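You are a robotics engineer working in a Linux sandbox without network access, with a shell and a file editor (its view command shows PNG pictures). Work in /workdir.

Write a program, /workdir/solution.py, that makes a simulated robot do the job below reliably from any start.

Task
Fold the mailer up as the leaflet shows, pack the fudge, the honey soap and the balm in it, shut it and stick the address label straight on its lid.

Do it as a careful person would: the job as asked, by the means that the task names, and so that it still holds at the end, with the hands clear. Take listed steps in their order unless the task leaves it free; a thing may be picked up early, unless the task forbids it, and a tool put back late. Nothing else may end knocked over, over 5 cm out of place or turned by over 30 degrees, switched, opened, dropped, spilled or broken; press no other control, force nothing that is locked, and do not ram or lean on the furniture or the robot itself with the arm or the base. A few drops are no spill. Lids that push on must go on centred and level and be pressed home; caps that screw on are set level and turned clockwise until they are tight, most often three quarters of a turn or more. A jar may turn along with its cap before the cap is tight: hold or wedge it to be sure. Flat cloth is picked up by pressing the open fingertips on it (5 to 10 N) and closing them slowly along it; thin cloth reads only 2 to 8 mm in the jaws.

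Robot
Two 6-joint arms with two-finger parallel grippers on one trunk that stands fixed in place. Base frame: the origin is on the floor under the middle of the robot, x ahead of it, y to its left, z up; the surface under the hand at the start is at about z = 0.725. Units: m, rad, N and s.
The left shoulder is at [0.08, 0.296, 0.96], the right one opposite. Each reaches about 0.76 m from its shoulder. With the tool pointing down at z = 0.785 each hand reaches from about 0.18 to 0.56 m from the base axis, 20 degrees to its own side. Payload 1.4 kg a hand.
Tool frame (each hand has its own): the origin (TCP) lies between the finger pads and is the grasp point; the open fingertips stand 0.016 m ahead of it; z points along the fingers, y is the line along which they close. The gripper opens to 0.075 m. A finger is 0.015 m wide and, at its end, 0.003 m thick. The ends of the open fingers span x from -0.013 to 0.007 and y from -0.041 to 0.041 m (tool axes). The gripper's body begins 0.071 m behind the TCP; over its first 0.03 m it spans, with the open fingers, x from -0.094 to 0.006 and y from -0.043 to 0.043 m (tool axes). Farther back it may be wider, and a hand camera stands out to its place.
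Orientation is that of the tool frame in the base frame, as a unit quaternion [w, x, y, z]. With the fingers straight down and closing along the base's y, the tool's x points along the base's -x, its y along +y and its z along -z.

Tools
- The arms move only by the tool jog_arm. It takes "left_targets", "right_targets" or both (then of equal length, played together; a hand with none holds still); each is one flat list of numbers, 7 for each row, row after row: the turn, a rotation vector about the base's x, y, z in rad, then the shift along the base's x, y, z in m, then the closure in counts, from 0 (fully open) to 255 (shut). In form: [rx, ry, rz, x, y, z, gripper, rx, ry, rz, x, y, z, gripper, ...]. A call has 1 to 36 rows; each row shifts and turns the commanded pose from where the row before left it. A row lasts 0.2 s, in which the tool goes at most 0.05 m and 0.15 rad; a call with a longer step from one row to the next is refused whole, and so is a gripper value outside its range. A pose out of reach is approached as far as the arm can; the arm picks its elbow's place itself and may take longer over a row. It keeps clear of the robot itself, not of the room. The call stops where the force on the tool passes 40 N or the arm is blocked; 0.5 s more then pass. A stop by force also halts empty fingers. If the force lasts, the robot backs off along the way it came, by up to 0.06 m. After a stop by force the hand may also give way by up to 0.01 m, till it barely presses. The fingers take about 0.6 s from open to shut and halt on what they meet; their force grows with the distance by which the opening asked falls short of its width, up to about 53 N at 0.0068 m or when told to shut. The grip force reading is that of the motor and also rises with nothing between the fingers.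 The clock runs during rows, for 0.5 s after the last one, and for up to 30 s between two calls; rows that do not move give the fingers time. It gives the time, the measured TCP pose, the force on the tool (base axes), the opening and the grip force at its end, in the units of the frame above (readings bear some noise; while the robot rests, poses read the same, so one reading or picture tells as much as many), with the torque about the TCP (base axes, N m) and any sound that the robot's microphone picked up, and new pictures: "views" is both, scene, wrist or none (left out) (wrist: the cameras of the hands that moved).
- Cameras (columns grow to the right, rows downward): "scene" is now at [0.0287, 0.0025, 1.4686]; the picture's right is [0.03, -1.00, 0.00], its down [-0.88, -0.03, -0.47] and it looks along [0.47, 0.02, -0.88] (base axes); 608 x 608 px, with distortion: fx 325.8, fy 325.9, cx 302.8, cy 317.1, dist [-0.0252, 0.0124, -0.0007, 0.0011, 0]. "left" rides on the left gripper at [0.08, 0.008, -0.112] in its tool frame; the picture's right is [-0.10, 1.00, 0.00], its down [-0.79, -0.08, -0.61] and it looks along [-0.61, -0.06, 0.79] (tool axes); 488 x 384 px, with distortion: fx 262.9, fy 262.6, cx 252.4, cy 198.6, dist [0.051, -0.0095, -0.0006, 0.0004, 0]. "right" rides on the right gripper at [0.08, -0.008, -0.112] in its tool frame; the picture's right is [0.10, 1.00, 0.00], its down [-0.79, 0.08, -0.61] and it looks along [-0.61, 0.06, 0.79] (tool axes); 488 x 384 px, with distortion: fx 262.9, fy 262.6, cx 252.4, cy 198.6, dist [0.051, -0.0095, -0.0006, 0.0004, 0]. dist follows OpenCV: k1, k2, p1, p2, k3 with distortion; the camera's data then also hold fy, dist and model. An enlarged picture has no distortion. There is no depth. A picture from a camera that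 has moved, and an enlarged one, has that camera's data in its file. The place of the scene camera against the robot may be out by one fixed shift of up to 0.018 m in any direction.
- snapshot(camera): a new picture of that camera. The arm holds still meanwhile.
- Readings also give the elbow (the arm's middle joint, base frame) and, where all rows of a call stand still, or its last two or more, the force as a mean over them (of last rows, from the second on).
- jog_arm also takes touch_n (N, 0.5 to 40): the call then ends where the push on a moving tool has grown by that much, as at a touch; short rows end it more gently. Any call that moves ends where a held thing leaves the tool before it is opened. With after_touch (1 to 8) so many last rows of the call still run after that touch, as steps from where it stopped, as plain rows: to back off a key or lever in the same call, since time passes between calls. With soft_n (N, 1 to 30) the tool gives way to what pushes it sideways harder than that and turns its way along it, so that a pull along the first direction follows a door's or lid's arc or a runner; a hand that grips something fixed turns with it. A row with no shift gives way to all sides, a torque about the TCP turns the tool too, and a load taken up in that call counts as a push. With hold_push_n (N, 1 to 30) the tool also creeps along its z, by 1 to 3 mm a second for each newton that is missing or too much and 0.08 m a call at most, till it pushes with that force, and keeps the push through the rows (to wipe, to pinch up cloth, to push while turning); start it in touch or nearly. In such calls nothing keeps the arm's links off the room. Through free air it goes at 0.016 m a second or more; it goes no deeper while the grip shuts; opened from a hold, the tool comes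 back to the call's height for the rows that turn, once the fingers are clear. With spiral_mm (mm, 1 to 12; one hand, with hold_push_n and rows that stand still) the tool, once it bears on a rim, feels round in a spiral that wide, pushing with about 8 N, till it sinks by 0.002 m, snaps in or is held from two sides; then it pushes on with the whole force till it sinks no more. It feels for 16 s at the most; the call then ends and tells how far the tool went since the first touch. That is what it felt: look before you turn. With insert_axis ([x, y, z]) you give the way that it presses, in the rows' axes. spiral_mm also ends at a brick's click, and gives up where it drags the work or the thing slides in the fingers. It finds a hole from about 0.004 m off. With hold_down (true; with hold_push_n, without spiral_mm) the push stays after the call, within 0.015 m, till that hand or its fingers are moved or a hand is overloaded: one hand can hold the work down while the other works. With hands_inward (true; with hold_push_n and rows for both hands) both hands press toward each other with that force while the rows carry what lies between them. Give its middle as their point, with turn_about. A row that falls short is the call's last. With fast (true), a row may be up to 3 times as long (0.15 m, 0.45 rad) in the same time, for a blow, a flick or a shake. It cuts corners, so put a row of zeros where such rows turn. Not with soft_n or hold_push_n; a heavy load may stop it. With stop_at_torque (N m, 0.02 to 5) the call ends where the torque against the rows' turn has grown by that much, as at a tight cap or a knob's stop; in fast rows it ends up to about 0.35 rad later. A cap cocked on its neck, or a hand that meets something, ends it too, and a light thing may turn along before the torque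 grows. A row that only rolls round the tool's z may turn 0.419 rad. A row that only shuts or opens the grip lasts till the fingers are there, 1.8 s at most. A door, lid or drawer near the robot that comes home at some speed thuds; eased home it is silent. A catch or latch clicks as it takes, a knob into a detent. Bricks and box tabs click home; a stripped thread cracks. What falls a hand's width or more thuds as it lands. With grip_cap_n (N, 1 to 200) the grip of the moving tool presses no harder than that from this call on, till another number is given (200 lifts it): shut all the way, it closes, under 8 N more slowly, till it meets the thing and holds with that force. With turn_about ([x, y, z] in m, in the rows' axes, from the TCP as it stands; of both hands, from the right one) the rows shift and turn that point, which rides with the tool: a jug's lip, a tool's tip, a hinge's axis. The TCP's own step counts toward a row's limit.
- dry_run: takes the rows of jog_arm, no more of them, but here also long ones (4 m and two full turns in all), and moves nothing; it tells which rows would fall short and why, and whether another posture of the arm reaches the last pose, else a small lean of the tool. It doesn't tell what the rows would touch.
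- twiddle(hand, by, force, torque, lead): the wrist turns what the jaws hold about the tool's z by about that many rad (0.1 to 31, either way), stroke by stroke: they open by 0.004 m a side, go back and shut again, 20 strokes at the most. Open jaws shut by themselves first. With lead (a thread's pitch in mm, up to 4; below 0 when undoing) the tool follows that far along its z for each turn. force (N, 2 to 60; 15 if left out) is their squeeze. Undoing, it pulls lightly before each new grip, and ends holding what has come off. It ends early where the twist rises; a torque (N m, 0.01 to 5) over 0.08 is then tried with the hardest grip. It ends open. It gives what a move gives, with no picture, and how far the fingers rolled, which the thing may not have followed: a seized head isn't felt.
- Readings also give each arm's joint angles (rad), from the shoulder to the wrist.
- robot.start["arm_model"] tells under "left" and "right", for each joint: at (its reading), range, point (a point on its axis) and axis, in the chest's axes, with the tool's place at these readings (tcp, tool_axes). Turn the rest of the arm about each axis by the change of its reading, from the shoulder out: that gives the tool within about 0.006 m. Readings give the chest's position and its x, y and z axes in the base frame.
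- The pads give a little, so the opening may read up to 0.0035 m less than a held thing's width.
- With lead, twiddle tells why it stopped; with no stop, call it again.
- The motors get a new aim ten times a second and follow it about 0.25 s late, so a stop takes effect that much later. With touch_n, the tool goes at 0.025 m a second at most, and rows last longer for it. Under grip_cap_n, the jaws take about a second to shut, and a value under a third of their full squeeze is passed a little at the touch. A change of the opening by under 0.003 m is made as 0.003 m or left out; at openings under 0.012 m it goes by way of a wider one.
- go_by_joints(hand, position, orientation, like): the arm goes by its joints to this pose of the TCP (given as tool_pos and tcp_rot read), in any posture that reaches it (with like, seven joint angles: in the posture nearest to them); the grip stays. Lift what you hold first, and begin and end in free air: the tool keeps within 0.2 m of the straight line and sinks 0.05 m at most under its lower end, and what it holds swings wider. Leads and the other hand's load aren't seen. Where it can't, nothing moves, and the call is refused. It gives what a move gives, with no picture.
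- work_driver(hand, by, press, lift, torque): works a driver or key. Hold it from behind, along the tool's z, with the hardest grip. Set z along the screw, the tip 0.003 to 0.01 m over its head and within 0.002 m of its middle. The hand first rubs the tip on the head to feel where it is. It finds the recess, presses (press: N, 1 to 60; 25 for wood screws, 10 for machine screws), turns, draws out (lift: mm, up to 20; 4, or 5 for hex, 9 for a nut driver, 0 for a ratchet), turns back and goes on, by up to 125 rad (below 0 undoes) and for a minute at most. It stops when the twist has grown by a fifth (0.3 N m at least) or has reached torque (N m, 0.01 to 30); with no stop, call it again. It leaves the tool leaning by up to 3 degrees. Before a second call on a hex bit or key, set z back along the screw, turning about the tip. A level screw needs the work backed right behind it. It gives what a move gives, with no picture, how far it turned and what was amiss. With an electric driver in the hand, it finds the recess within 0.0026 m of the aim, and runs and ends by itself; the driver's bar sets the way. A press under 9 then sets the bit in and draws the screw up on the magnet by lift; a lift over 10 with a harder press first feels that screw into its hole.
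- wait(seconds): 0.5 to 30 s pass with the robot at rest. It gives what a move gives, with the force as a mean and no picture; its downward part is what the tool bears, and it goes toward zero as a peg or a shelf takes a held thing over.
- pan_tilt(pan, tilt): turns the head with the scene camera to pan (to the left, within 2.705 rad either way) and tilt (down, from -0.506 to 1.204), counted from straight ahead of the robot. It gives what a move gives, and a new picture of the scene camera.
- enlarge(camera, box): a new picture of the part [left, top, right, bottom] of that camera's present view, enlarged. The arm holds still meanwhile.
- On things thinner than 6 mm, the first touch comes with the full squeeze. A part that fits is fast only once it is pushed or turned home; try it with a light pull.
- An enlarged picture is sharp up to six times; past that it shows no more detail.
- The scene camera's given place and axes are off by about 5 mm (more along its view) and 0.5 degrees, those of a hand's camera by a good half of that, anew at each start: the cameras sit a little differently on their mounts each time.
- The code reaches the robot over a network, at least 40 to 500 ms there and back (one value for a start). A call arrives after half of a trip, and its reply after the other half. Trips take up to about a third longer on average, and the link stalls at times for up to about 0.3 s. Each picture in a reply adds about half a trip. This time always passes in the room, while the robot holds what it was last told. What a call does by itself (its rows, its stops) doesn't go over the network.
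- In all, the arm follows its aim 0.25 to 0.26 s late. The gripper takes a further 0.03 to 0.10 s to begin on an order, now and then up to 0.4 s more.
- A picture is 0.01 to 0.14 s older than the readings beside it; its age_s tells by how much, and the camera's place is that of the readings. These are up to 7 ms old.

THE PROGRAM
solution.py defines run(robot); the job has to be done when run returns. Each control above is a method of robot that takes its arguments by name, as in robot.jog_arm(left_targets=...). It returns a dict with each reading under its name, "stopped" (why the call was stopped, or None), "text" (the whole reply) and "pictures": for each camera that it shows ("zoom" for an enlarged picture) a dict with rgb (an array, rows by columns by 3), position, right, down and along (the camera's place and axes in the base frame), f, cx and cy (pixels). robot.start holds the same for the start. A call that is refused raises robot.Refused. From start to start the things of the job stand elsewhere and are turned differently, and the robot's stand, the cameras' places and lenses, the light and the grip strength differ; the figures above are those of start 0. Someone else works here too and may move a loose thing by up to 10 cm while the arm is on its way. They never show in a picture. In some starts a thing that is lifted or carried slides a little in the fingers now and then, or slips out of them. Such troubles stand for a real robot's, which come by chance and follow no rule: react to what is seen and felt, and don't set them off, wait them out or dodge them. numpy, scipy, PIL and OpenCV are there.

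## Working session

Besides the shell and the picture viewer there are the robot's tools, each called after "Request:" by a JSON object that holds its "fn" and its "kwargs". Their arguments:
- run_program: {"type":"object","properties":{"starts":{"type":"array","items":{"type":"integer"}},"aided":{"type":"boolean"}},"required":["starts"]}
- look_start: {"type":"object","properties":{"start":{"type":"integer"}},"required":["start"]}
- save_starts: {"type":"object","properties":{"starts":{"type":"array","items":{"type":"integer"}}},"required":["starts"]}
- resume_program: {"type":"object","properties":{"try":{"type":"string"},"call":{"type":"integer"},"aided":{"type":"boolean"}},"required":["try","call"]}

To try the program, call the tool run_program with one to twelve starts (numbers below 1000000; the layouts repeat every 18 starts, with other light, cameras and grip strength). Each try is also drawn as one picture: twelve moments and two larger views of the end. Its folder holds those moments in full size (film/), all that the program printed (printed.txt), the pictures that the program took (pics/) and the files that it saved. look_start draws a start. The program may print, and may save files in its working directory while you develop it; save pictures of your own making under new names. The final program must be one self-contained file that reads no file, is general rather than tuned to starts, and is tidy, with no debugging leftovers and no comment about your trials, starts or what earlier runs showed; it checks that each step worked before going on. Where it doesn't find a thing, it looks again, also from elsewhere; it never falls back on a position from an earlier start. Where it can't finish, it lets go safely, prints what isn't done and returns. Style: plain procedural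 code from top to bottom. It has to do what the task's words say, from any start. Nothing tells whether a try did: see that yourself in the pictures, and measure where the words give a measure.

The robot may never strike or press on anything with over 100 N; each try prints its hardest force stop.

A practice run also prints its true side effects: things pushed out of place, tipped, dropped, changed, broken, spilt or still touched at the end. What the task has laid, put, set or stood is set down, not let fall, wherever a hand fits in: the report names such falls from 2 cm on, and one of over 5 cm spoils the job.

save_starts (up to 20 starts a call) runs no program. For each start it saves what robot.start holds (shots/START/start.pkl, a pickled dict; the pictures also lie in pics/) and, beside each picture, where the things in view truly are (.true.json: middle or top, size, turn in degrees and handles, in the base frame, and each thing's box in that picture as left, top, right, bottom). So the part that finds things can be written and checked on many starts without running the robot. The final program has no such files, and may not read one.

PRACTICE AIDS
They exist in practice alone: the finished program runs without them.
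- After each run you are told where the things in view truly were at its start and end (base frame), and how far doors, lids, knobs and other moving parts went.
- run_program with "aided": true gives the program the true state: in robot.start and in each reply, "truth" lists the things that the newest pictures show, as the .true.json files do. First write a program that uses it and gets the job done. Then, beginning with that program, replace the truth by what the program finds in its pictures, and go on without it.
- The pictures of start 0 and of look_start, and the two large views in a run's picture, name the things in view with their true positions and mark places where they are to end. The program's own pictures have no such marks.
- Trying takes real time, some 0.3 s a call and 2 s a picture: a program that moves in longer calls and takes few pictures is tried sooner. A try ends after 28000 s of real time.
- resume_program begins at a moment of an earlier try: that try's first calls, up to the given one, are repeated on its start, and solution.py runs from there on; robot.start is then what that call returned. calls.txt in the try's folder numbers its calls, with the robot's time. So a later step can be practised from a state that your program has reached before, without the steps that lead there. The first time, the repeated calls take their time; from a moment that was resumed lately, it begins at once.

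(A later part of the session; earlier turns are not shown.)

```bash
cd /workdir; cat src/70_fold.py; cat dev/devtools.py; cat dev/a.py dev/r.py
```

```text
# ---------------------------------------------------------------- folding

def wing_stroke():
    """The shut fingertips slide over the table against the left wing's edge, push on it and lift it."""
    def pusher(angle, w, push=0.0, short=0.0):
        a, before = np.radians((angle, start))
        T = S["box"] @ hand((186, 84 + short + 54 * np.cos(a), w + 54 * (np.sin(a) - np.sin(before))), 0, 5, -12)
        return loaded("left", T, -push * S["box"][:3, 1]) if push else T

    start = max(0.0, S["angles"].get("left wing", 0.0))
    travel({"left": pusher(start, 70, short=8)}, 0.0)
    go("left", pusher(start, 6, short=8), settle=1)
    bear_down("left", pusher(start, 0, short=8), 6)
    w = apply(inv(S["box"]), aim("left")[:3, 3])[2]
    go("left", *[pusher(start, w + rise, push) for push, rise in ((1, 3), (3.5, 3), (3.5, 3), (3.5, -1), (13, 0))], speed=25, settle=1)
    st("in", "left")  #D
    go("left", *[pusher(start, w + rise, 13) for rise in (2, 4, 6)],
       *[pusher(start + (72 - start) * s, w + 6, push) for s, push in zip(np.arange(1, 9) / 8, (13, 13, 13, 13, 10, 7, 5, 4))], speed=30)
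    pause(3)
    st("bent", "left")  #D
    go("left", pusher(50, w + 20, short=10), pusher(0, 110, short=30), speed=100)


def bend_wing():
    """Bends the left wing up from the flat blank, so that it can be pinched."""
    hold("right", S["box"] @ hand((160, -10, CARD), 40, 32), 25, 5 * S["box"][:3, 1])
    for _ in range(5):
        wing_stroke()
        S["angles"]["left wing"] = S["angles"].get("left wing", 0.0) + (20 if S["robot"] else 35)
        look_at_mailer(**{"left wing": 30})
        show()  #D
        if S["angles"]["left wing"] > 28:
            break
    ease_off("right")
    park(*SIDES)
    look_at_mailer()
    show(); truth()  #D
    expect(S["angles"]["left wing"] > 18, "the wing did not bend")


def hold_floor():
    hold("right", S["box"] @ hand((-32, -5, CARD), 82, 28, -19), 22)


def lift_lid():
    """Pinches the bent wing and swings lid and back wall up by it."""
    def grip(back, lid, wing):
        flat = hand((184, 116, CARD / 2), 0, 0, -90)
        return S["box"] @ panel_pose("left wing", {"back": back, "lid": lid, "left wing": wing}) @ flat

    wing = S["angles"]["left wing"]
    travel({"left": grip(0, 0, wing) @ shift(0, 0, -70)}, 22.0)
    go("left", grip(0, 0, wing), speed=100, settle=1)
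    st("around", "left", "right")  #D
    go("left", 0.0, settle=3, grip_cap_n=200)
    expect_grip("left", 4, 3, "wing")
    hold_floor()
    st("pinched", "left")  #D
    for angles in ((15, 0, wing), (35, 0, 35), (55, -5, 25), (72, -15, 18), (88, -27, 14)):
        lead("left", grip(*angles))
        st(angles, "left", "right")  #D
    pause(2)
    go("left", grip(70, -15, 15), grip(50, -5, 18), speed=100)
    go("left", 30.0, settle=1)
    go("left", aim("left") @ shift(0, 0, -50))
    S["angles"].update({"back": 48.0, "lid": -5.0, "left wing": 15.0})
    look_at_mailer({"back": 0.1, "lid": 0.1}, back=15, lid=10)
    show(); truth()  #D
    expect(S["angles"]["back"] > 25, "the back wall did not lift")


def raise_back_wall():
    """Pushes the half-raised back wall far over from outside, so that it springs back to about upright."""
    def pusher(angle, r, v, behind, above):
        return from_side("left", on("back", angle, (56.5 + r, v, -5)), behind, above)

    now = S["angles"]["back"] - 6
    travel({"left": pusher(now, 70, 152, 6, 22)}, 0.0)
    go("left", pusher(now, 70, 74, 12, 18), settle=1)
    st("behind", "left")  #D
    for angle, r, behind, above in ((70, 60, 12, 18), (88, 55, 10, 20), (102, 53, 10, 25), (114, 52, 10, 30), (126, 52, 8, 35),
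                                    (137, 52, 6, 38), (146, 52, 4, 40), (154, 52, 4, 42), (161, 52, 4, 44), (166, 52, 4, 44), (168, 52, 4, 44)):
        lead("left", pusher(angle, r, 74, behind, above))
        st(angle, "left")  #D
    pause(12)
    st("held", "left", "right")  #D
    go("left", *[pusher(angle, 53, v, 10, above) for angle, v, above in ((130, 74, 36), (110, 74, 30), (78, 74, 22), (70, 160, 26))], speed=80)
    st("out", "left", "right")  #D
    ease_off("right")
    go("left", up(100, aim("left")))
    park(*SIDES)
    S["angles"].update({"back": 86.0, "lid": -28.0, "left back ear": -25.0, "right back ear": -25.0})
    look_at_mailer({"back": 50.0, "lid": -10.0}, back=10, lid=20)
    show(); truth()  #D
    expect(S["angles"]["back"] > 72, "the back wall does not stand")


def raise_front_wall():
    """Rocks the mailer back by its lid, sets a fingertip under the front wall and pushes that far over."""
    def rocker(angle):
        a, b = apply(turn(Y, angle, (57, 0, 0)) @ panel_pose("lid", S["angles"]), [(119, 20, 4.5), (229, 20, 4.5)])
        return S["box"] @ hand(a + (b - a) * (126 - a[0]) / (b[0] - a[0]), -45, 30)

    def pusher(u, w, lean):
        return S["box"] @ hand((u, -25, w), 90, 10, -lean)

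    def pushing(angle):
        lean = np.interp(angle, (20, 70, 150), (22, 38, 56))
        face = np.radians(lean - 8)
        u, _, w = on("front", angle, (-103.5, 0, -3))
        if angle < 70:
            u, _, w = on("front", angle, (-118.7, 0, 0)) + 18 * vec(np.sin(face), 0, -np.cos(face)) - 4.5 * X
        return pusher(u, max(w, 5), lean)

    travel({"right": pusher(-140, 60, 12), "left": shift(-30, 0, 30) @ rocker(0)}, 0.0)
    go("left", rocker(-2), settle=1)
    for angle in (8, 16, 22, 27):
        lead("left", rocker(angle), speed=50, settle=1)
    mind(S["box"] @ turn(Y, 27, (57, 0, 0)))
    go("right", pusher(-135, 14, 15), pusher(-104, 8, 22), speed=80, settle=1)
    bear_down("right", pusher(-104, 0, 22), 5)
    st("under", "right", "left")  #D
    go("left", shift(-30, 0, 70) @ aim("left"), speed=60)
    spot = S["box"] @ hand((20, -15, CARD), -90, 22, -8)
    travel({"left": up(100, spot)})
    go("left", up(22, spot), up(12, spot), speed=80, settle=1)
    bear_down("left", spot, 22)
    S["angles"].update(front=20.0, back=S["angles"]["back"] - 8)
    look_at_mailer(front=15)
    st("held", "right", "left"); show()  #D
    for angle in (30, 42, 55, 72, 88, 102, 115, 127, 137, 145, 150):
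        lead("right", pushing(angle))
        st(angle, "right")  #D
    pause(6)
    go("right", pushing(120), pushing(90), pushing(72), shift(-15, 0, 80) @ pushing(72), speed=80)
    ease_off("left")
    park(*SIDES)
    S["angles"].update({"front": 82.0, "left front ear": -14.0, "right front ear": -14.0})
    look_at_mailer({"front": 0.1}, {"front": 40.0})
    show(); truth()  #D
    expect(S["angles"]["front"] > 60, "the front wall does not stand")


EAR_WAYS = {  # the ear's angle, then yaw, pitch and roll of the left hand that pushes it
    "front": ((-22, -85, 30, 15), (10, -70, 40, 5), (40, -45, 45, -10), (70, -20, 40, -25), (95, 0, 30, -35), (120, 0, 22, -42),
              (138, 0, 18, -45), (153, 0, 15, -45)),
    "back": ((-38, -10, 20, -45), (10, -20, 35, -35), (40, -30, 45, -30), (70, -30, 45, -30), (95, -30, 45, -30), (120, -30, 45, -30),
             (138, -30, 45, -30), (153, -30, 45, -30))}


def fold_ear(side, wall):
    """Pushes an ear far in with the fingertips, so that it springs back to a right angle."""
    name, sign = f"{side} {wall} ear", SIGN[side]
    point = (-86 if wall == "front" else 86, sign * 130)
    way = [touching(name, angle, point, S["box"] @ hand((0, 0, 0), sign * yaw, pitch, sign * roll))
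           for angle, yaw, pitch, roll in EAR_WAYS[wall]]
    outside = shift(S["box"][:3, 1] * sign * 30) @ way[0]
    travel({side: up(70, outside)}, 0.0)
    go(side, outside, way[0], speed=100, settle=1)
    for T in way[1:]:
        lead(side, T)
    pause(4)
    st("ear", side)  #D
    go(side, way[5], way[4], way[3], up(70, way[3]), speed=100)
    S["angles"][name] = 88.0


def straighten_back_wall(side):
    """Nudges the back wall upright, where its crease's friction holds it."""
    def pusher(angle, v=74):
        return from_side(side, on("back", angle, (103, SIGN[side] * v, -5)), -10, 20)

    travel({side: up(40, pusher(58, 170))}, 0.0)
    go(side, pusher(58, 150), pusher(58), speed=100, settle=1)
    for angle in (80, 90, 93):
        lead(side, pusher(angle), settle=1)
    go(side, pusher(72), pusher(72, 170), up(80, pusher(72, 170)), speed=100)
    S["angles"]["back"] = 87.0


def straddling(side, outer, top, inner, r, low, u, pitch):
    """The open hand with one fingertip on the outer wall and one on the inner wall, folded by these angles; also its opening."""
    sign, angles = SIGN[side], {"left outer": outer, "left top": top, "left inner": inner}
    a = apply(panel_pose("left inner", angles), (0, 163.1 + r, -0.5))[1:]
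    b = apply(panel_pose("left outer", angles), (0, 93.4 + low, -0.5))[1:]
    (v, w), (dv, dw) = (a + b) / 2, a - b
    lean = 90 - np.degrees(np.arctan2(-dv, dw))
    return S["box"] @ shift(u, sign * v, w) @ turn(X, -sign * lean) @ hand((0, 0, 0), 0, pitch), np.clip(np.hypot(dv, dw), 13, OPEN)


def raise_side(side):
    """Tilts the mailer by its front wall, sets the fingertips under the side wall and stands that up."""
    sign, other = SIGN[side], OTHER[side]

    def tilted(angle):
        return turn(X, sign * angle, (0, -sign * 93, 0))

    def under(tilt, angle, above, r=112, below=0):
        a = np.radians(angle)
        p = apply(tilted(tilt), (-15, sign * (93.4 + r * np.cos(a)), 1.5 + r * np.sin(a))) - below * Z
        return from_side(side, p, -8, above)

    go(other, tip(other), S["box"] @ tilted(24) @ S["handle"], speed=50, settle=1)
    st("tilted", other)  #D
    travel({side: up(60, under(24, 0, 22, 170, 25))}, 0.0)
    go(side, under(24, 0, 22, 170, 25), under(24, 0, 22, 112, 25), under(24, 0, 20, 112, 8), speed=100, settle=1)
    st("under", side); photo("under")  #D
    move({other: [S["box"] @ tilted(12) @ S["handle"], up(2, S["box"] @ S["handle"])],
          side: [under(12, 28, 18), under(0, 55, 16)]}, speed=40, settle=1)
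    bear_down(other, S["box"] @ S["handle"], 12)
    st("lowered", side, other)  #D
    for angle in (62, 72):
        lead(side, under(0, angle, 15))
    S["angles"].update({f"{side} outer": 67.0, f"{side} top": 7.0, f"{side} inner": 7.0})
    look_at_mailer()
    st("raised", side, other); show()  #D


def roll_side(side):
    """Rolls the inner wall over the ears between the two fingertips, then presses the wall down till its tabs click."""
    clicks, other = S["clicks"], OTHER[side]
    for state in ((88, 20, 16, 44, 38, -10, 10), (91, 42, 20, 46, 40, 5, 22), (91, 55, 38, 46, 34, 18, 33), (91, 68, 50, 46, 28, 28, 42),
                  (91, 78, 66, 46, 25, 33, 47), (91, 77, 86, 46, 22, 33, 49), (90, 72, 102, 46, 21, 31, 51)):
        lead(side, *straddling(side, *state), speed=60, settle=1)
        st(state[:3], side)  #D
    press_home(side, clicks)
    go(side, 50.0, settle=1)
    go(side, aim(side) @ shift(0, 0, -60), up(60, aim(side) @ shift(0, 0, -70)), speed=100)
    park(side)
    S["angles"].update({f"{side} {name}": 90.0 for name in ("outer", "top", "inner")}, front=88.0, back=88.0)
    look_at_mailer()
    show(); truth(); print("clicks", S["clicks"] - clicks)  #D
    expect(S["clicks"] > clicks or not S["robot"], f"the {side} tabs did not click home")
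    S["firm"] |= {f"{side} {name}" for name in ("outer", "top", "inner", "front ear", "back ear")}


def press_home(side, clicks):
    """Leans the palm on the rolled wall's top, and squeezes and frees the wall by turns till its tabs are home in their slots."""
    def lean(load):
        for _ in range(12):
            if force(side)[2] > load or np.linalg.norm(force(side)) > 31:
                break
            go(side, S[side]["aim"] + step, speed=20, settle=1)
            st("lean", side)  #D

    go(side, 0.0, grip_cap_n=10, settle=4)
    st("first", side)  #D
    leave_handle(OTHER[side])
    spot = tip(side)
    if not S["robot"]:
        return go(side, up(-12, spot), spot)
    step = reached(side, up(-1.5, true_tip(S[side], loaded(side, spot, -1.5 * Z, (6, 0, -75))))) - reached(side, spot)
    for squeeze in (None, 50, 20, 6):
        if squeeze:
            go(side, spot, speed=30)
            go(side, 0.0, grip_cap_n=squeeze, settle=4)
        st("squeezed", side)  #D
        lean(18)
        if S["clicks"] == clicks:
            lean(26)
        go(side, 18.0, grip_cap_n=200, settle=2)
        st("freed", side)  #D
        lean(22)
        if S["clicks"] > clicks:
            break
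    pause(2)
    st("home", side)  #D
    go(side, up(3, tip(side)), speed=30)


def across(p, pitch, side, outward=37):
    """The hand at p with one finger ahead of the other, leaning towards the robot."""
    return S["box"] @ shift(p) @ turn(Y, -pitch) @ turn(X, -SIGN[side] * outward) @ hand((0, 0, 0), SIGN[side] * -90)


def on_lid(name, point, **angles):
    return apply(panel_pose(name, {**S["angles"], **angles}), point)


def fold_tuck(side):
    """Pinches the tuck flap and bends it forward, then pushes it on past a right angle with one finger."""
    def at(lid, tuck, r, w=CARD / 2):
        return on_lid("tuck", (228.6 + r, SIGN[side] * 48, w), lid=lid, tuck=tuck)

    def pushing(lid, tuck):
        return across(at(lid, tuck, 46, 0), 50, side) @ shift(0, -SIGN[side] * 20, 0)

    back, lid, tuck = (S["angles"].get(name, 0.0) for name in ("back", "lid", "tuck"))
    G = across(at(lid, tuck, 32), max(15.0, back + lid + tuck - 90), side)
    travel({side: G @ shift(0, 0, -60)}, 60.0)
    go(side, G, speed=100, settle=1)
    st("around", side)  #D
    go(side, 0.0, settle=3, grip_cap_n=200)
    expect_grip(side, 5, 4, "tuck flap")
    st("pinched", side)  #D
    for lid, tuck in ((-26, 45), (-26, 65), (-28, 88)):
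        lead(side, across(at(lid, tuck, 35), back + lid + tuck - 90, side))
        st(tuck, side)  #D
    go(side, (across(at(-26, 80, 35, -4), 50, side) @ shift(0, -SIGN[side] * 20, 0), 40.0), pushing(-22, 74), speed=60)
    st("open", side)  #D
    for tuck in (90, 104, 116, 124):
        lead(side, pushing(-20, tuck), settle=1)
        st(tuck, side)  #D
    pause(4)
    go(side, pushing(-20, 95), pushing(-20, 65), pushing(-20, 65) @ shift(0, 0, -60), speed=80)
    park(side)
    S["angles"].update(lid=-20.0, tuck=78.0)
    S["firm"].add("tuck")
    look_at_mailer({"tuck": 40.0}, lid=15, tuck=15)
    show(); truth(); print("   tuck", S["angles"]["tuck"])  #D


def fold_wing(side):
    """One finger pushes the wing round, the other ends behind the lid, and they squeeze it far over."""
    sign = SIGN[side]

    def funnel(angle, ahead, above, lid, slack=0.0):
        a, b = np.radians((angle, ahead))
        v, n = 39 * np.cos(a) + 2 * np.sin(a), 39 * np.sin(a) - 2 * np.cos(a)
        width = 56.0 if angle < 100 else slack + (n + 1.5) * np.cos(b) - (v - 1.5) * np.sin(b)
        T = S["box"] @ panel_pose("lid", {**S["angles"], "lid": lid}) @ shift(179, sign * (82.1 + v), CARD / 2 + n)
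        return T @ turn(X, sign * ahead) @ hand((0, 0, 0), -sign * above, 0, -sign * 90) @ shift(0, sign * width / 2, 0), float(width)

    behind = funnel(-30, 25, 38, S["angles"]["lid"])[0]
    travel({side: up(40, behind @ shift(0, 0, -60))}, 56.0)
    go(side, behind @ shift(0, 0, -60), behind, speed=100, settle=1)
    st("behind", side)  #D
    for state in ((15, 25, 38, -10), (40, 25, 35, -6), (65, 25, 30, -6), (90, 22, 20, -11), (112, 14, 12, -13, 13), (130, 8, 6, -13, 4),
                  (145, 5, 6, -13), (158, 5, 6, -13), (162, 5, 6, -13)):
        lead(side, *funnel(*state), steady=True, settle=1)
        st(state, side)  #D
    expect_grip(side, 19, 4, "wing against the lid")
    pause(8)
    relax(side, funnel(130, 8, 6, -13, 5), funnel(105, 16, 12, -13, 13), funnel(80, 25, 25, -13))
    go(side, up(40, aim(side) @ shift(0, 0, -70)))
    park(side)
    S["angles"].update({f"{side} wing": 93.0, "lid": -15.0})
    look_at_mailer({f"{side} wing": 30.0}, {f"{side} wing": 60.0}, lid=15)
    show(); truth()  #D
    expect(S["angles"][f"{side} wing"] > 82, f"the {side} wing is not folded")


# ---------------------------------------------------------------- DEV ONLY
import pickle, base64, zlib, traceback, time
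DEBUG, WHY, LOOK = 1, [], False
np.set_printoptions(precision=1, suppress=True, linewidth=220)
_log, say = open("log.txt", "w", buffering=1), print
def print(*a, **k):
    if S.get("robot", 1): say(*a, **k, file=_log)
class Counting:
    def __init__(self, robot, n): self.r, self.n, self.start, self.Refused, self.truth = robot, n, robot.start, robot.Refused, {}
    def __getattr__(self, name):
        def f(**kw):
            self.n += 1
            out = getattr(self.r, name)(**kw)
            if out.get("truth"): self.truth.update({t["name"]: t for t in out["truth"]}); self.fresh = {t["name"]: t for t in out["truth"]}
            if out.get("stopped"): print("   [stop]", self.n, str(out["stopped"])[:150])
            for k, v in out.items():
                if "out of reach" in k: print("   [SHORT]", self.n, k[:5], v[:150])
            if name in ("jog_arm", "wait"):
                for line in out["text"].split("\n"):
                    if not re.match(r"t:|left[_ ]|right[_ ]|chest|head pan|stops so far|stopped|truth|picture", line) and line.strip(): print("   [note]", self.n, line[:160])
            return out
        return f
def mark(name):
    st = {k: v for k, v in S.items() if k != "robot"}
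    st["reply"] = {k: v for k, v in st["reply"].items() if k != "pictures"}
    st["overview"] = dict(st["overview"], rgb=np.zeros((608, 608, 0)), yellow=None, purple=None, green=None, teal=None, white=None)
    pickle.dump((S["robot"].n, st), open(f"state_{name}.pkl", "wb"))
    print("MARK", name, "call", S["robot"].n, "t", S["reply"]["t"])
def restore(robot):
    n, st = min((pickle.loads(zlib.decompress(base64.b64decode(b))) for b in STATE),
                key=lambda s: np.abs(np.subtract(s[1]["reply"]["left_joint angles"], robot.start["left_joint angles"])).sum() + abs(s[1]["reply"]["t"] - robot.start["t"]))
    S.clear(); S.update(st); S["robot"] = Counting(robot, n)
    S.setdefault("things", {}); S.setdefault("firm", set()); S.setdefault("inside", {n for n in GOODS if n not in S["things"]})
    for sd in SIDES: S[sd].setdefault("load", []); S[sd].setdefault("lost", False)
SHORT = {"front wall": "F", "back wall": "B", "lid": "L", "tuck flap": "T", "front ear": "fe", "back ear": "be", "outer wall": "o", "wall top": "t", "inner wall": "i", "lid wing": "w"}
def truth(tag="", look=None):
    if not S["robot"]: return
    if LOOK if look is None else look:
        close_up(apply(S["box"], [(-130, -200, 0), (-130, 200, 0), (200, 200, 150), (200, -200, 150)]))
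    out = []
    for n, t in sorted(getattr(S["robot"], "fresh", {}).items()):
        if "now" in t:
            n = n[7:]; pre = ""
            for sd in SIDES:
                if n.startswith(sd): pre = sd[0].upper(); n = n[len(sd) + 1:]
            if abs(t["now"]) > 0.6: out.append(f"{pre}{SHORT.get(n, n)}={t['now']:.0f}")
        elif n == "mailer": out.insert(0, f"box{[round(1e3 * c) for c in t['centre']]},{t['yaw']:.0f},{t['tilt']}")
    F = getattr(S["robot"], "fresh", {})
    for sd in SIDES:
        a = [F.get(f"mailer {sd} {k}", {}).get("now") for k in ("outer wall", "wall top", "inner wall")]
        if None not in a and a[2] > 60 and f"{sd} inner" not in S["firm"]:
            p = apply(panel_pose("left inner", dict(zip(("left outer", "left top", "left inner"), a))), (0, 227, 1.5)); out.append(f"TAB{a} {p[1]:.2f} {p[2]:.2f}")
    print("T", S["robot"].n, tag, " ".join(out))
def rep(side, tag=""):
    B = inv(S["box"])
    print(" ", S["robot"].n, tag, side, "tip", (B @ tip(side))[:3, 3], "aim", (B @ aim(side))[:3, 3], "F", B[:3, :3] @ force(side), "w", round(opening(side), 1))

def show(tag=""):
    B = S["box"]
    print("  SEEN", tag, B[:2, 3], round(heading(B), 1), " ".join("".join(w[0] for w in k.split()) + f"={v:.0f}" for k, v in S["angles"].items() if abs(v) > 0.5 and k not in S["firm"]))
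def overlay(name, view=None):
    view = view or close_up(np.vstack([corners(n, S["box"], S["angles"]) for n in PANELS]), 12)
    im = view["rgb"].astype(np.uint8).copy()
    for n in PANELS:
        c = project(view, corners(n, S["box"], S["angles"])); k = len(c) // 2
        cv2.polylines(im, [np.round(c[k:] * 16).astype(np.int32)], True, (255, 0, 0), 1, cv2.LINE_AA, 4)
    cv2.imwrite(name + ".png", im[..., ::-1])
def photo(name, camera=None):
    if not S["robot"]: return
    v = snapshot(camera) if camera else close_up(apply(S["box"], [(-130, -170, 0), (-130, 170, 0), (120, 170, 150), (120, -170, 150)]))
    cv2.imwrite(name + ".png", v["rgb"].astype(np.uint8)[..., ::-1])
def side_hand(p, az, el, spin=0): return hand(p, -az, 0, -(90 - el)) @ turn(Z, spin)
def st(t, *sides):
    if not S["robot"]: return
    B = inv(S["box"])
    print("  ", t, *[f"{s[0].upper()} {(B @ tip(s))[:3, 3]} aim{(B @ aim(s))[:3, 3]} F{B[:3, :3] @ force(s)} w{opening(s):.1f}" for s in sides], end=" "); truth()
def wz(name, side, box=(190, 110, 310, 200)):
    im = S["robot"].enlarge(camera=side, box=list(box))["pictures"]["zoom"]["rgb"]
    cv2.imwrite(name + ".png", im[..., :3][..., ::-1])
def zoom(name, *pts, margin=10):
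    v = close_up(apply(S["box"], pts), margin)
    cv2.imwrite(name + ".png", v["rgb"].astype(np.uint8)[..., ::-1])
def true_pose(t):
    return shift(1e3 * np.array(t["centre"])) @ turn(Z, t["yaw"])
def goods(tag):
    if not S["robot"]: return
    T = S["robot"].truth
    if "mailer" not in T: return
    B = inv(shift(0, 0, -1.5) @ true_pose(T["mailer"]) @ turn(Z, 90))
    if tag == "held": print("     tip", (inv(S["box"]) @ tip("left"))[:3, 3], end="")
    print("   G", tag, *[f"{k} {(B @ true_pose(T[k]))[:3, 3]} {wrap(heading(B @ true_pose(T[k])), 180):.0f} t{T[k]['tilt']}" for k in ("fudge", "honey soap", "balm") if k in T])
def lab(tag):
    if not S["robot"]: return
    v = close_up(apply(tip("right") if tag in ("around", "lifted") else label_spot(), [(80, 80, 60), (-80, -80, 60), (80, -80, -20), (-80, 80, -20)]))
    cv2.imwrite("lab_" + tag + ".png", v["rgb"].astype(np.uint8)[..., ::-1])
    T = S["robot"].truth; t = T.get("address label")
    if t: B = inv(shift(0, 0, -1.5) @ true_pose(T["mailer"]) @ turn(Z, 90)) @ true_pose(t) @ turn(Z, 90)
    print("   LAB", S["robot"].n, tag, force("right"), round(opening("right"), 1), t and (B[:3, 3], round(heading(B)), t["tilt"], t["foot_top_z"]))
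def drive(first=None, last=None, tries=1):
    names = [n for n, _ in JOB]
    for name, step in JOB[names.index(first) + 1 if first else 0:names.index(last) + 1 if last else None]:
        t0 = time.process_time()
        for k in range(tries):
            try:
                S["tries"] = k
                if k: retreat(); locate_mailer()
                step(); break
            except (Failed, S["robot"].Refused) as why:
                print("FAILED", name, why); say("FAILED", name, str(why)[:100]); truth(look=True); photo("failed_" + name + str(k))
                if k == tries - 1: return
        S["at"] = name; print("cpu", round(time.process_time() - t0, 1), end=" "); mark(name)
    say("ALL DONE")
def run(robot):
    robot = Counting(robot, 0)
    robot.truth.update({t["name"]: t for t in robot.start.get("truth", [])})
    begin(robot)
    drive(None, *(V or ()))
def run(robot):
    restore(robot)
    drive(S["at"], *(V or ()))
```

```bash
cd /workdir; cat dev/h.sh; grep -n "MARK\|FAILED" runs/110_start3/log.txt | tail -8; dev/h.sh 110_start3 "MARK tuck" "FAILED" 90 210 | tail -75
```

```text
#!/bin/bash
# h.sh RUN FROM TO : compact part of a log
for d in $(ls -d /workdir/runs/$1*); do echo "== $(basename $d)"; awk -v a="$2" -v b="$3" '$0~a{p=1} p{print} $0~b{if(p) {p=0; if(++n>='${4:-9}') exit}}' $d/log.txt | sed -E 's/box\[[^]]*\],-?[0-9]+,[0-9]+//; s/ +/ /g; s/\[ /[/g' | cut -c1-${5:-190}; done
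214:cpu 2.3 MARK fudge call 475 t 980.6
226:cpu 1.4 MARK soap call 503 t 1037.3
235:cpu 1.7 MARK balm call 521 t 1073.8
254:cpu 1.3 MARK tuck call 546 t 1135.1
272:cpu 1.6 MARK rwing call 573 t 1197.4
290:cpu 1.5 MARK lwing call 599 t 1255.6
314:FAILED shut the mailer is not where it was
319:FAILED shut the left hand cannot reach [709.  -5. 867.]
== 110_start3
cpu 1.3 MARK tuck call 546 t 1135.1
 look 0.0 False
 wall L [-34.3 91.3 39.2] aim[-45.9 96.3 32.6] F[-2.1 2.3 14.9] w9.0 T 552 B=90 F=89 Lbe=90 Lfe=90 Li=88 Lw=32 Lo=90 Lt=92 L=-25 Rfe=90
 SEEN [411.4 3.4] 4.6 lw=34 l=-23
 behind R [123.3 -128.1 103.2] aim[123. -126.7 100.7] F[0.2 -0.9 1.4] w56.2 T 554 B=90 F=90 Lbe=90 Lfe=90 Li=88 Lw=32 Lo=90 Lt=92 Rbe=90 Rw=2
 (15, 25, 38, -10) R [86.4 -132. 116.5] aim[83.8 -130.9 117.9] F[5.2 -1.6 0.2] w56.2 T 555 F=90 Lbe=90 Lfe=90 Li=88 Lw=32 Lo=90 Lt=92 Rbe=90 Rw=11 Rt=93
 (40, 25, 35, -6) R [68.4 -130.4 122.3] aim[62. -124.1 124.6] F[5. -1.7 -1.2] w56.0 T 556 F=90 Lbe=90 Lfe=90 Li=88 Lw=32 Lo=90 Lt=92 Rbe=90 Rw=18 Rt=93
 (65, 25, 30, -6) R [54.8 -116.1 123.1] aim[46.9 -106.4 126.9] F[4.3 -2.9 -1.4] w56.0 T 557 F=90 Lbe=90 Lfe=90 Li=88 Lw=32 Lo=90 Lt=92 Rbe=90 Rw=40 Rt=93
 (90, 22, 20, -11) R [47.4 -90.4 126.4] aim[46.3 -86.3 129.8] F[-3.4 -2. 1.5] w56.2 T 558 F=90 Lbe=90 Lfe=90 Li=88 Lo=90 Lt=92 Rbe=90 Rw=91 Ro=90 Rt=93
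 (112, 14, 12, -13, 13) R [56. -74.5 125.8] aim[57.6 -72.4 128.2] F[-3.4 -0.9 1.4] w53.1 T 559 F=90 Lbe=90 Lfe=90 Li=88 Lo=90 Lt=92 L=-12 Rbe=90 Rw=110 Rt=93
 (130, 8, 6, -13, 4) R [59.7 -60.6 127.1] aim[59.7 -59.5 127.3] F[-1.4 -1.4 1.6] w39.4 T 560 F=90 Lbe=90 Lfe=90 Li=88 Lo=90 Lt=92 L=-15 Rw=125 Rt=93 T=63
 (145, 5, 6, -13) R [60.5 -53.6 125.8] aim[60.3 -51.4 125. ] F[-3.9 -1. 1.9] w28.5 T 561 F=90 Lbe=90 Lfe=90 Li=88 Lo=90 Lt=92 L=-14 Rw=140 Rt=93 T=63
 (158, 5, 6, -13) R [63.7 -46. 123. ] aim[63.9 -45.4 122.9] F[1.3 -2.7 1.4] w18.9 T 562 F=90 Lbe=90 Lfe=90 Li=88 Lo=90 Lt=92 L=-13 Rw=158 Rt=93 T=63
 (162, 5, 6, -13) R [64.3 -46. 123.1] aim[65.7 -45.9 123.5] F[-0.5 -1.2 0.7] w16.3 T 563 F=90 Lbe=90 Lfe=90 Li=88 Lo=90 Lt=92 L=-12 Rw=162 Rt=93 T=63
 look 0.0 False
 SEEN [412. 3.6] 4.7 lw=35 l=-13 rw=99
T 568 B=90 F=90 Lbe=90 Lfe=90 Li=88 Lw=32 Lo=90 Lt=92 L=-13 Rfe=90
 look 0.0 False
cpu 1.6 MARK rwing call 573 t 1197.4
 look 0.0 False
 wall R [-35.2 -88.3 41.9] aim[-45.5 -93.3 34. ] F[0.5 0.1 13.4] w9.1 T 578 B=90 F=90 Lfe=90 L=-12 Rbe=90 Rfe=90 Ri=87 Rw=95 Ro=90 Rt=93
 SEEN [411.2 3.9] 4.7 lw=34 l=-12 rw=99
 behind L [113.1 126.6 113.4] aim[114.8 126.7 112.7] F[-4.1 1.2 1.3] w55.8 T 580 F=90 Lbe=90 Lw=32 Lt=92 Rbe=90 Rfe=90 Ri=87 Rw=95 Ro=90 Rt=93
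 (15, 25, 38, -10) L [82.6 133.8 118.2] aim[85.5 132.2 119.6] F[3.7 -0.2 0. ] w55.8 T 581 F=90 Lbe=90 Lw=32 Lt=92 Rbe=90 Rfe=90 Ri=87 Rw=95 Ro=90 Rt=93
 (40, 25, 35, -6) L [67.6 126.4 123.1] aim[67.4 123.4 125.2] F[3.4 1.4 -1.4] w55.8 T 582 F=90 Lbe=90 Lw=45 Lt=92 Rbe=90 Rfe=90 Ri=87 Rw=95 Ro=90 Rt=93
 (65, 25, 30, -6) L [57.7 114.5 124.2] aim[53.2 109.3 126.9] F[3.9 1.1 -1.2] w55.8 T 583 F=90 Lbe=90 Lw=65 Lt=92 Rbe=90 Rfe=90 Ri=87 Rw=95 Ro=90 Rt=93
 (90, 22, 20, -11) L [52.2 94.8 125.7] aim[50.3 90.1 128.3] F[0.3 1.5 2.2] w55.8 T 584 F=90 Lbe=90 Lw=92 Lt=92 Rbe=90 Rfe=90 Ri=87 Rw=95 Ro=90 Rt=93
 (112, 14, 12, -13, 13) L [56.8 74.5 125.2] aim[56.3 72. 127.3] F[-2.6 2.2 0.3] w52.8 T 585 F=90 Lbe=90 Lw=113 Lt=92 L=-12 Rbe=90 Rfe=90 Ri=87 Ro=90 Rt=93
 (130, 8, 6, -13, 4) L [58.2 61. 125.7] aim[57.2 59.4 126.8] F[0.6 1.5 2. ] w39.8 T 586 F=90 Lw=127 Lt=91 L=-15 Rbe=90 Rfe=90 Ri=87 Ro=90 Rt=93 T=63
 (145, 5, 6, -13) L [59.9 52.5 126.1] aim[59.3 50.9 125.8] F[-2.2 2.3 0.9] w27.8 T 587 F=90 Lw=144 Lt=91 L=-13 Rbe=90 Rfe=90 Ri=87 Ro=90 Rt=93 T=63
 (158, 5, 6, -13) L [63. 47. 123.4] aim[63.6 46. 123.5] F[-1.6 1.9 1.6] w21.1 T 588 F=90 Lw=157 Lt=91 L=-14 Rbe=90 Rfe=90 Ri=87 Ro=90 Rt=94 T=63
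 (162, 5, 6, -13) L [65.2 46.3 123.6] aim[66. 45.4 123.6] F[-2.1 1.6 2.3] w17.3 T 589 F=90 Lw=162 Lt=91 L=-14 Rbe=90 Rfe=90 Ri=87 Ro=90 Rt=94 T=63
 look 0.0 False
 SEEN [411.8 3.6] 4.4 lw=98 l=-12 rw=99
T 594 B=90 F=90 Lfe=90 L=-12 Rbe=90 Rfe=90 Ri=87 Rw=95 Ro=90 Rt=94
 look 0.0 False
cpu 1.5 MARK lwing call 599 t 1255.6
 rim L [-11. 92.5 64.3] aim[-11.3 100.5 55.6] F[-2.7 1.3 9.6] w0.0 T 603 B=90 F=90 Lbe=90 Lfe=90 Li=88 Lw=97 Lo=90 Lt=91 L=-12 T=63
 behind R [62.8 -7.5 141.1] aim[62.9 -8. 138.4] F[0.6 -0.8 1.4] w74.9 T 605 F=90 Lbe=90 Lfe=90 Li=88 Lw=97 Lo=90 Lt=91 L=-12 Rw=95 T=63
 (0, 15, 75.0, 28) R [31.9 -7.8 135.1] aim[29.5 -8.5 134.3] F[3.5 1.1 -0.8] w75.0 T 606 Lbe=90 Lfe=90 Li=88 Lw=97 Lo=90 Lt=91 L=-2 Rw=95 Rt=92 T=63
 (15, 10) R [4.3 -7.5 135.2] aim[-1.7 -8.9 133.1] F[3.3 1.5 -0.7] w75.0 T 607 Lbe=90 Lfe=90 Li=88 Lw=97 Lo=90 Lt=91 L=10 Rw=95 Rt=92 T=63
 (28, 3) R [-12.9 -9.1 133.8] aim[-22.6 -9.4 130.8] F[-0.5 -1.5 1.1] w75.0 T 608 Lbe=90 Lfe=90 Li=88 Lw=97 Lo=90 Lt=91 L=22 Rw=95 Rt=92 T=63
 (40, -6) R [-22.8 -8.2 132.6] aim[-39.9 -8.2 127.7] F[-2.8 -2.5 7.4] w75.0 T 609 Lbe=90 Lfe=90 Li=88 Lw=97 Lo=90 Lt=91 L=29 Rw=95 Rt=92 T=61
 (48, -12) R [-22.9 -10.3 132.5] aim[-54.3 -7.6 123.1] F[0.5 -3. 22.8] w75.2 T 610 Lbe=90 Lfe=90 Li=88 Lw=97 Lo=90 Lt=91 L=27 Rw=95 Rt=92 T=60
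 [stop] 611 stopped in row 2 (right hand): the held thing left the tool; the commanded pose is now the measured one
 (48, -10, 62.0) R [-28.8 -5.7 114.1] aim[-62.9 -5.7 114.8] F[11.7 -0.6 4. ] w62.7 T 612 B=91 Lbe=90 Lfe=90 Li=88 Lw=97 Lo=90 Lt=91 L=-1 Rw=95 T=76
 (50, 80) R [-26.4 -6.8 112.9] aim[-60.4 -8.3 114.8] F[3.9 -4.1 4.8] w54.2 T 613 B=91 Lbe=90 Lfe=90 Li=88 Lw=97 Lo=90 Lt=91 L=-9 Rw=95 T=82
 (51, 92) R [-32.7 -5.9 110.4] aim[-59.1 -11.1 109. ] F[10.2 1.3 0.6] w54.1 T 614 B=91 Lbe=90 Lfe=90 Li=88 Lw=97 Lo=90 Lt=91 Rw=95 T=82
 (52, 103) R [-39.2 -8.1 108.1] aim[-32. -12.8 106.8] F[2.6 1.9 2.8] w51.7 T 617 B=91 Lbe=90 Lw=96 Lt=91 L=-5 Rbe=90 Ri=88 Rw=95 Rt=92 T=90
 (54, 114) R [-27.7 -7.6 106.2] aim[-16. -12.9 106.5] F[3. 2.8 1.1] w51.5 T 618 B=90 Lbe=90 Lw=96 Lo=90 Lt=91 L=-4 Rbe=90 Rw=95 Rt=92 T=100
 (62, 116) R [-17.6 -8.4 104.7] aim[-16.9 -13.6 97.4] F[1.2 1.4 6.4] w51.5 T 619 B=90 Lbe=90 Lw=96 Lo=90 Lt=91 L=-2 Rbe=90 Rw=95 Rt=92 T=111
 (71, 112) R [-12.1 -6.8 104.7] aim[-32. -13.9 74.8] F[-0.6 -5. 18.7] w51.4 T 620 B=90 Lbe=90 Lw=95 Lo=90 Lt=91 L=3 Rbe=90 Rw=95 Rt=92 T=119
 (73, 18, 43.0) R [-12.1 -6.5 92. ] aim[-63.5 -16.5 58.6] F[3.9 -7. 25.6] w51.4 T 621 B=90 Lbe=90 Li=88 Lw=95 Lo=90 Lt=91 L=3 Rw=95 Rt=92 T=112
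 (76, 12, 48.0) R [-59.8 3.2 72.8] aim[-97.2 -19.6 56.1] F[4.6 0.3 17.9] w52.2 T 622 B=86 F=90 Lw=95 Lt=91 L=55 Ri=88 Rw=95 Ro=90 Rt=92 T=89
 (83, 8, 50.0) R [-55. 1.2 70.8] aim[-84. -29.9 55.7] F[2.3 1.5 16.2] w52.2 T 623 B=85 F=90 Lw=95 Lt=91 L=56 Ri=88 Rw=95 Ro=90 Rt=92 T=90
 (90, 5, 50.0) R [-46.5 -0.5 66.9] aim[-76.7 -38.8 49.6] F[3.6 1.3 21.2] w52.2 T 624 B=84 F=91 Lfe=90 Lw=95 Lt=91 L=56 Ri=88 Rw=95 Rt=92 T=93
 (92, 5, 50.0) R [-44.7 -2.6 61. ] aim[-77.6 -46.4 44.6] F[4.5 3.6 22.3] w52.2 T 625 B=84 F=91 Lfe=90 Lw=95 Lt=91 L=56 Ri=88 Rw=95 Rt=92 T=95
 held R [-43.4 -3.9 61.6] aim[-77.6 -46.4 44.6] F[5.1 2.8 22.3] w52.0 T 626 B=84 F=91 Lfe=90 Lw=95 Lt=91 L=56 Ri=88 Rw=95 Rt=92 T=96
 look 0.9233 False
 look 0.3088 True
FAILED shut the mailer is not where it was
```

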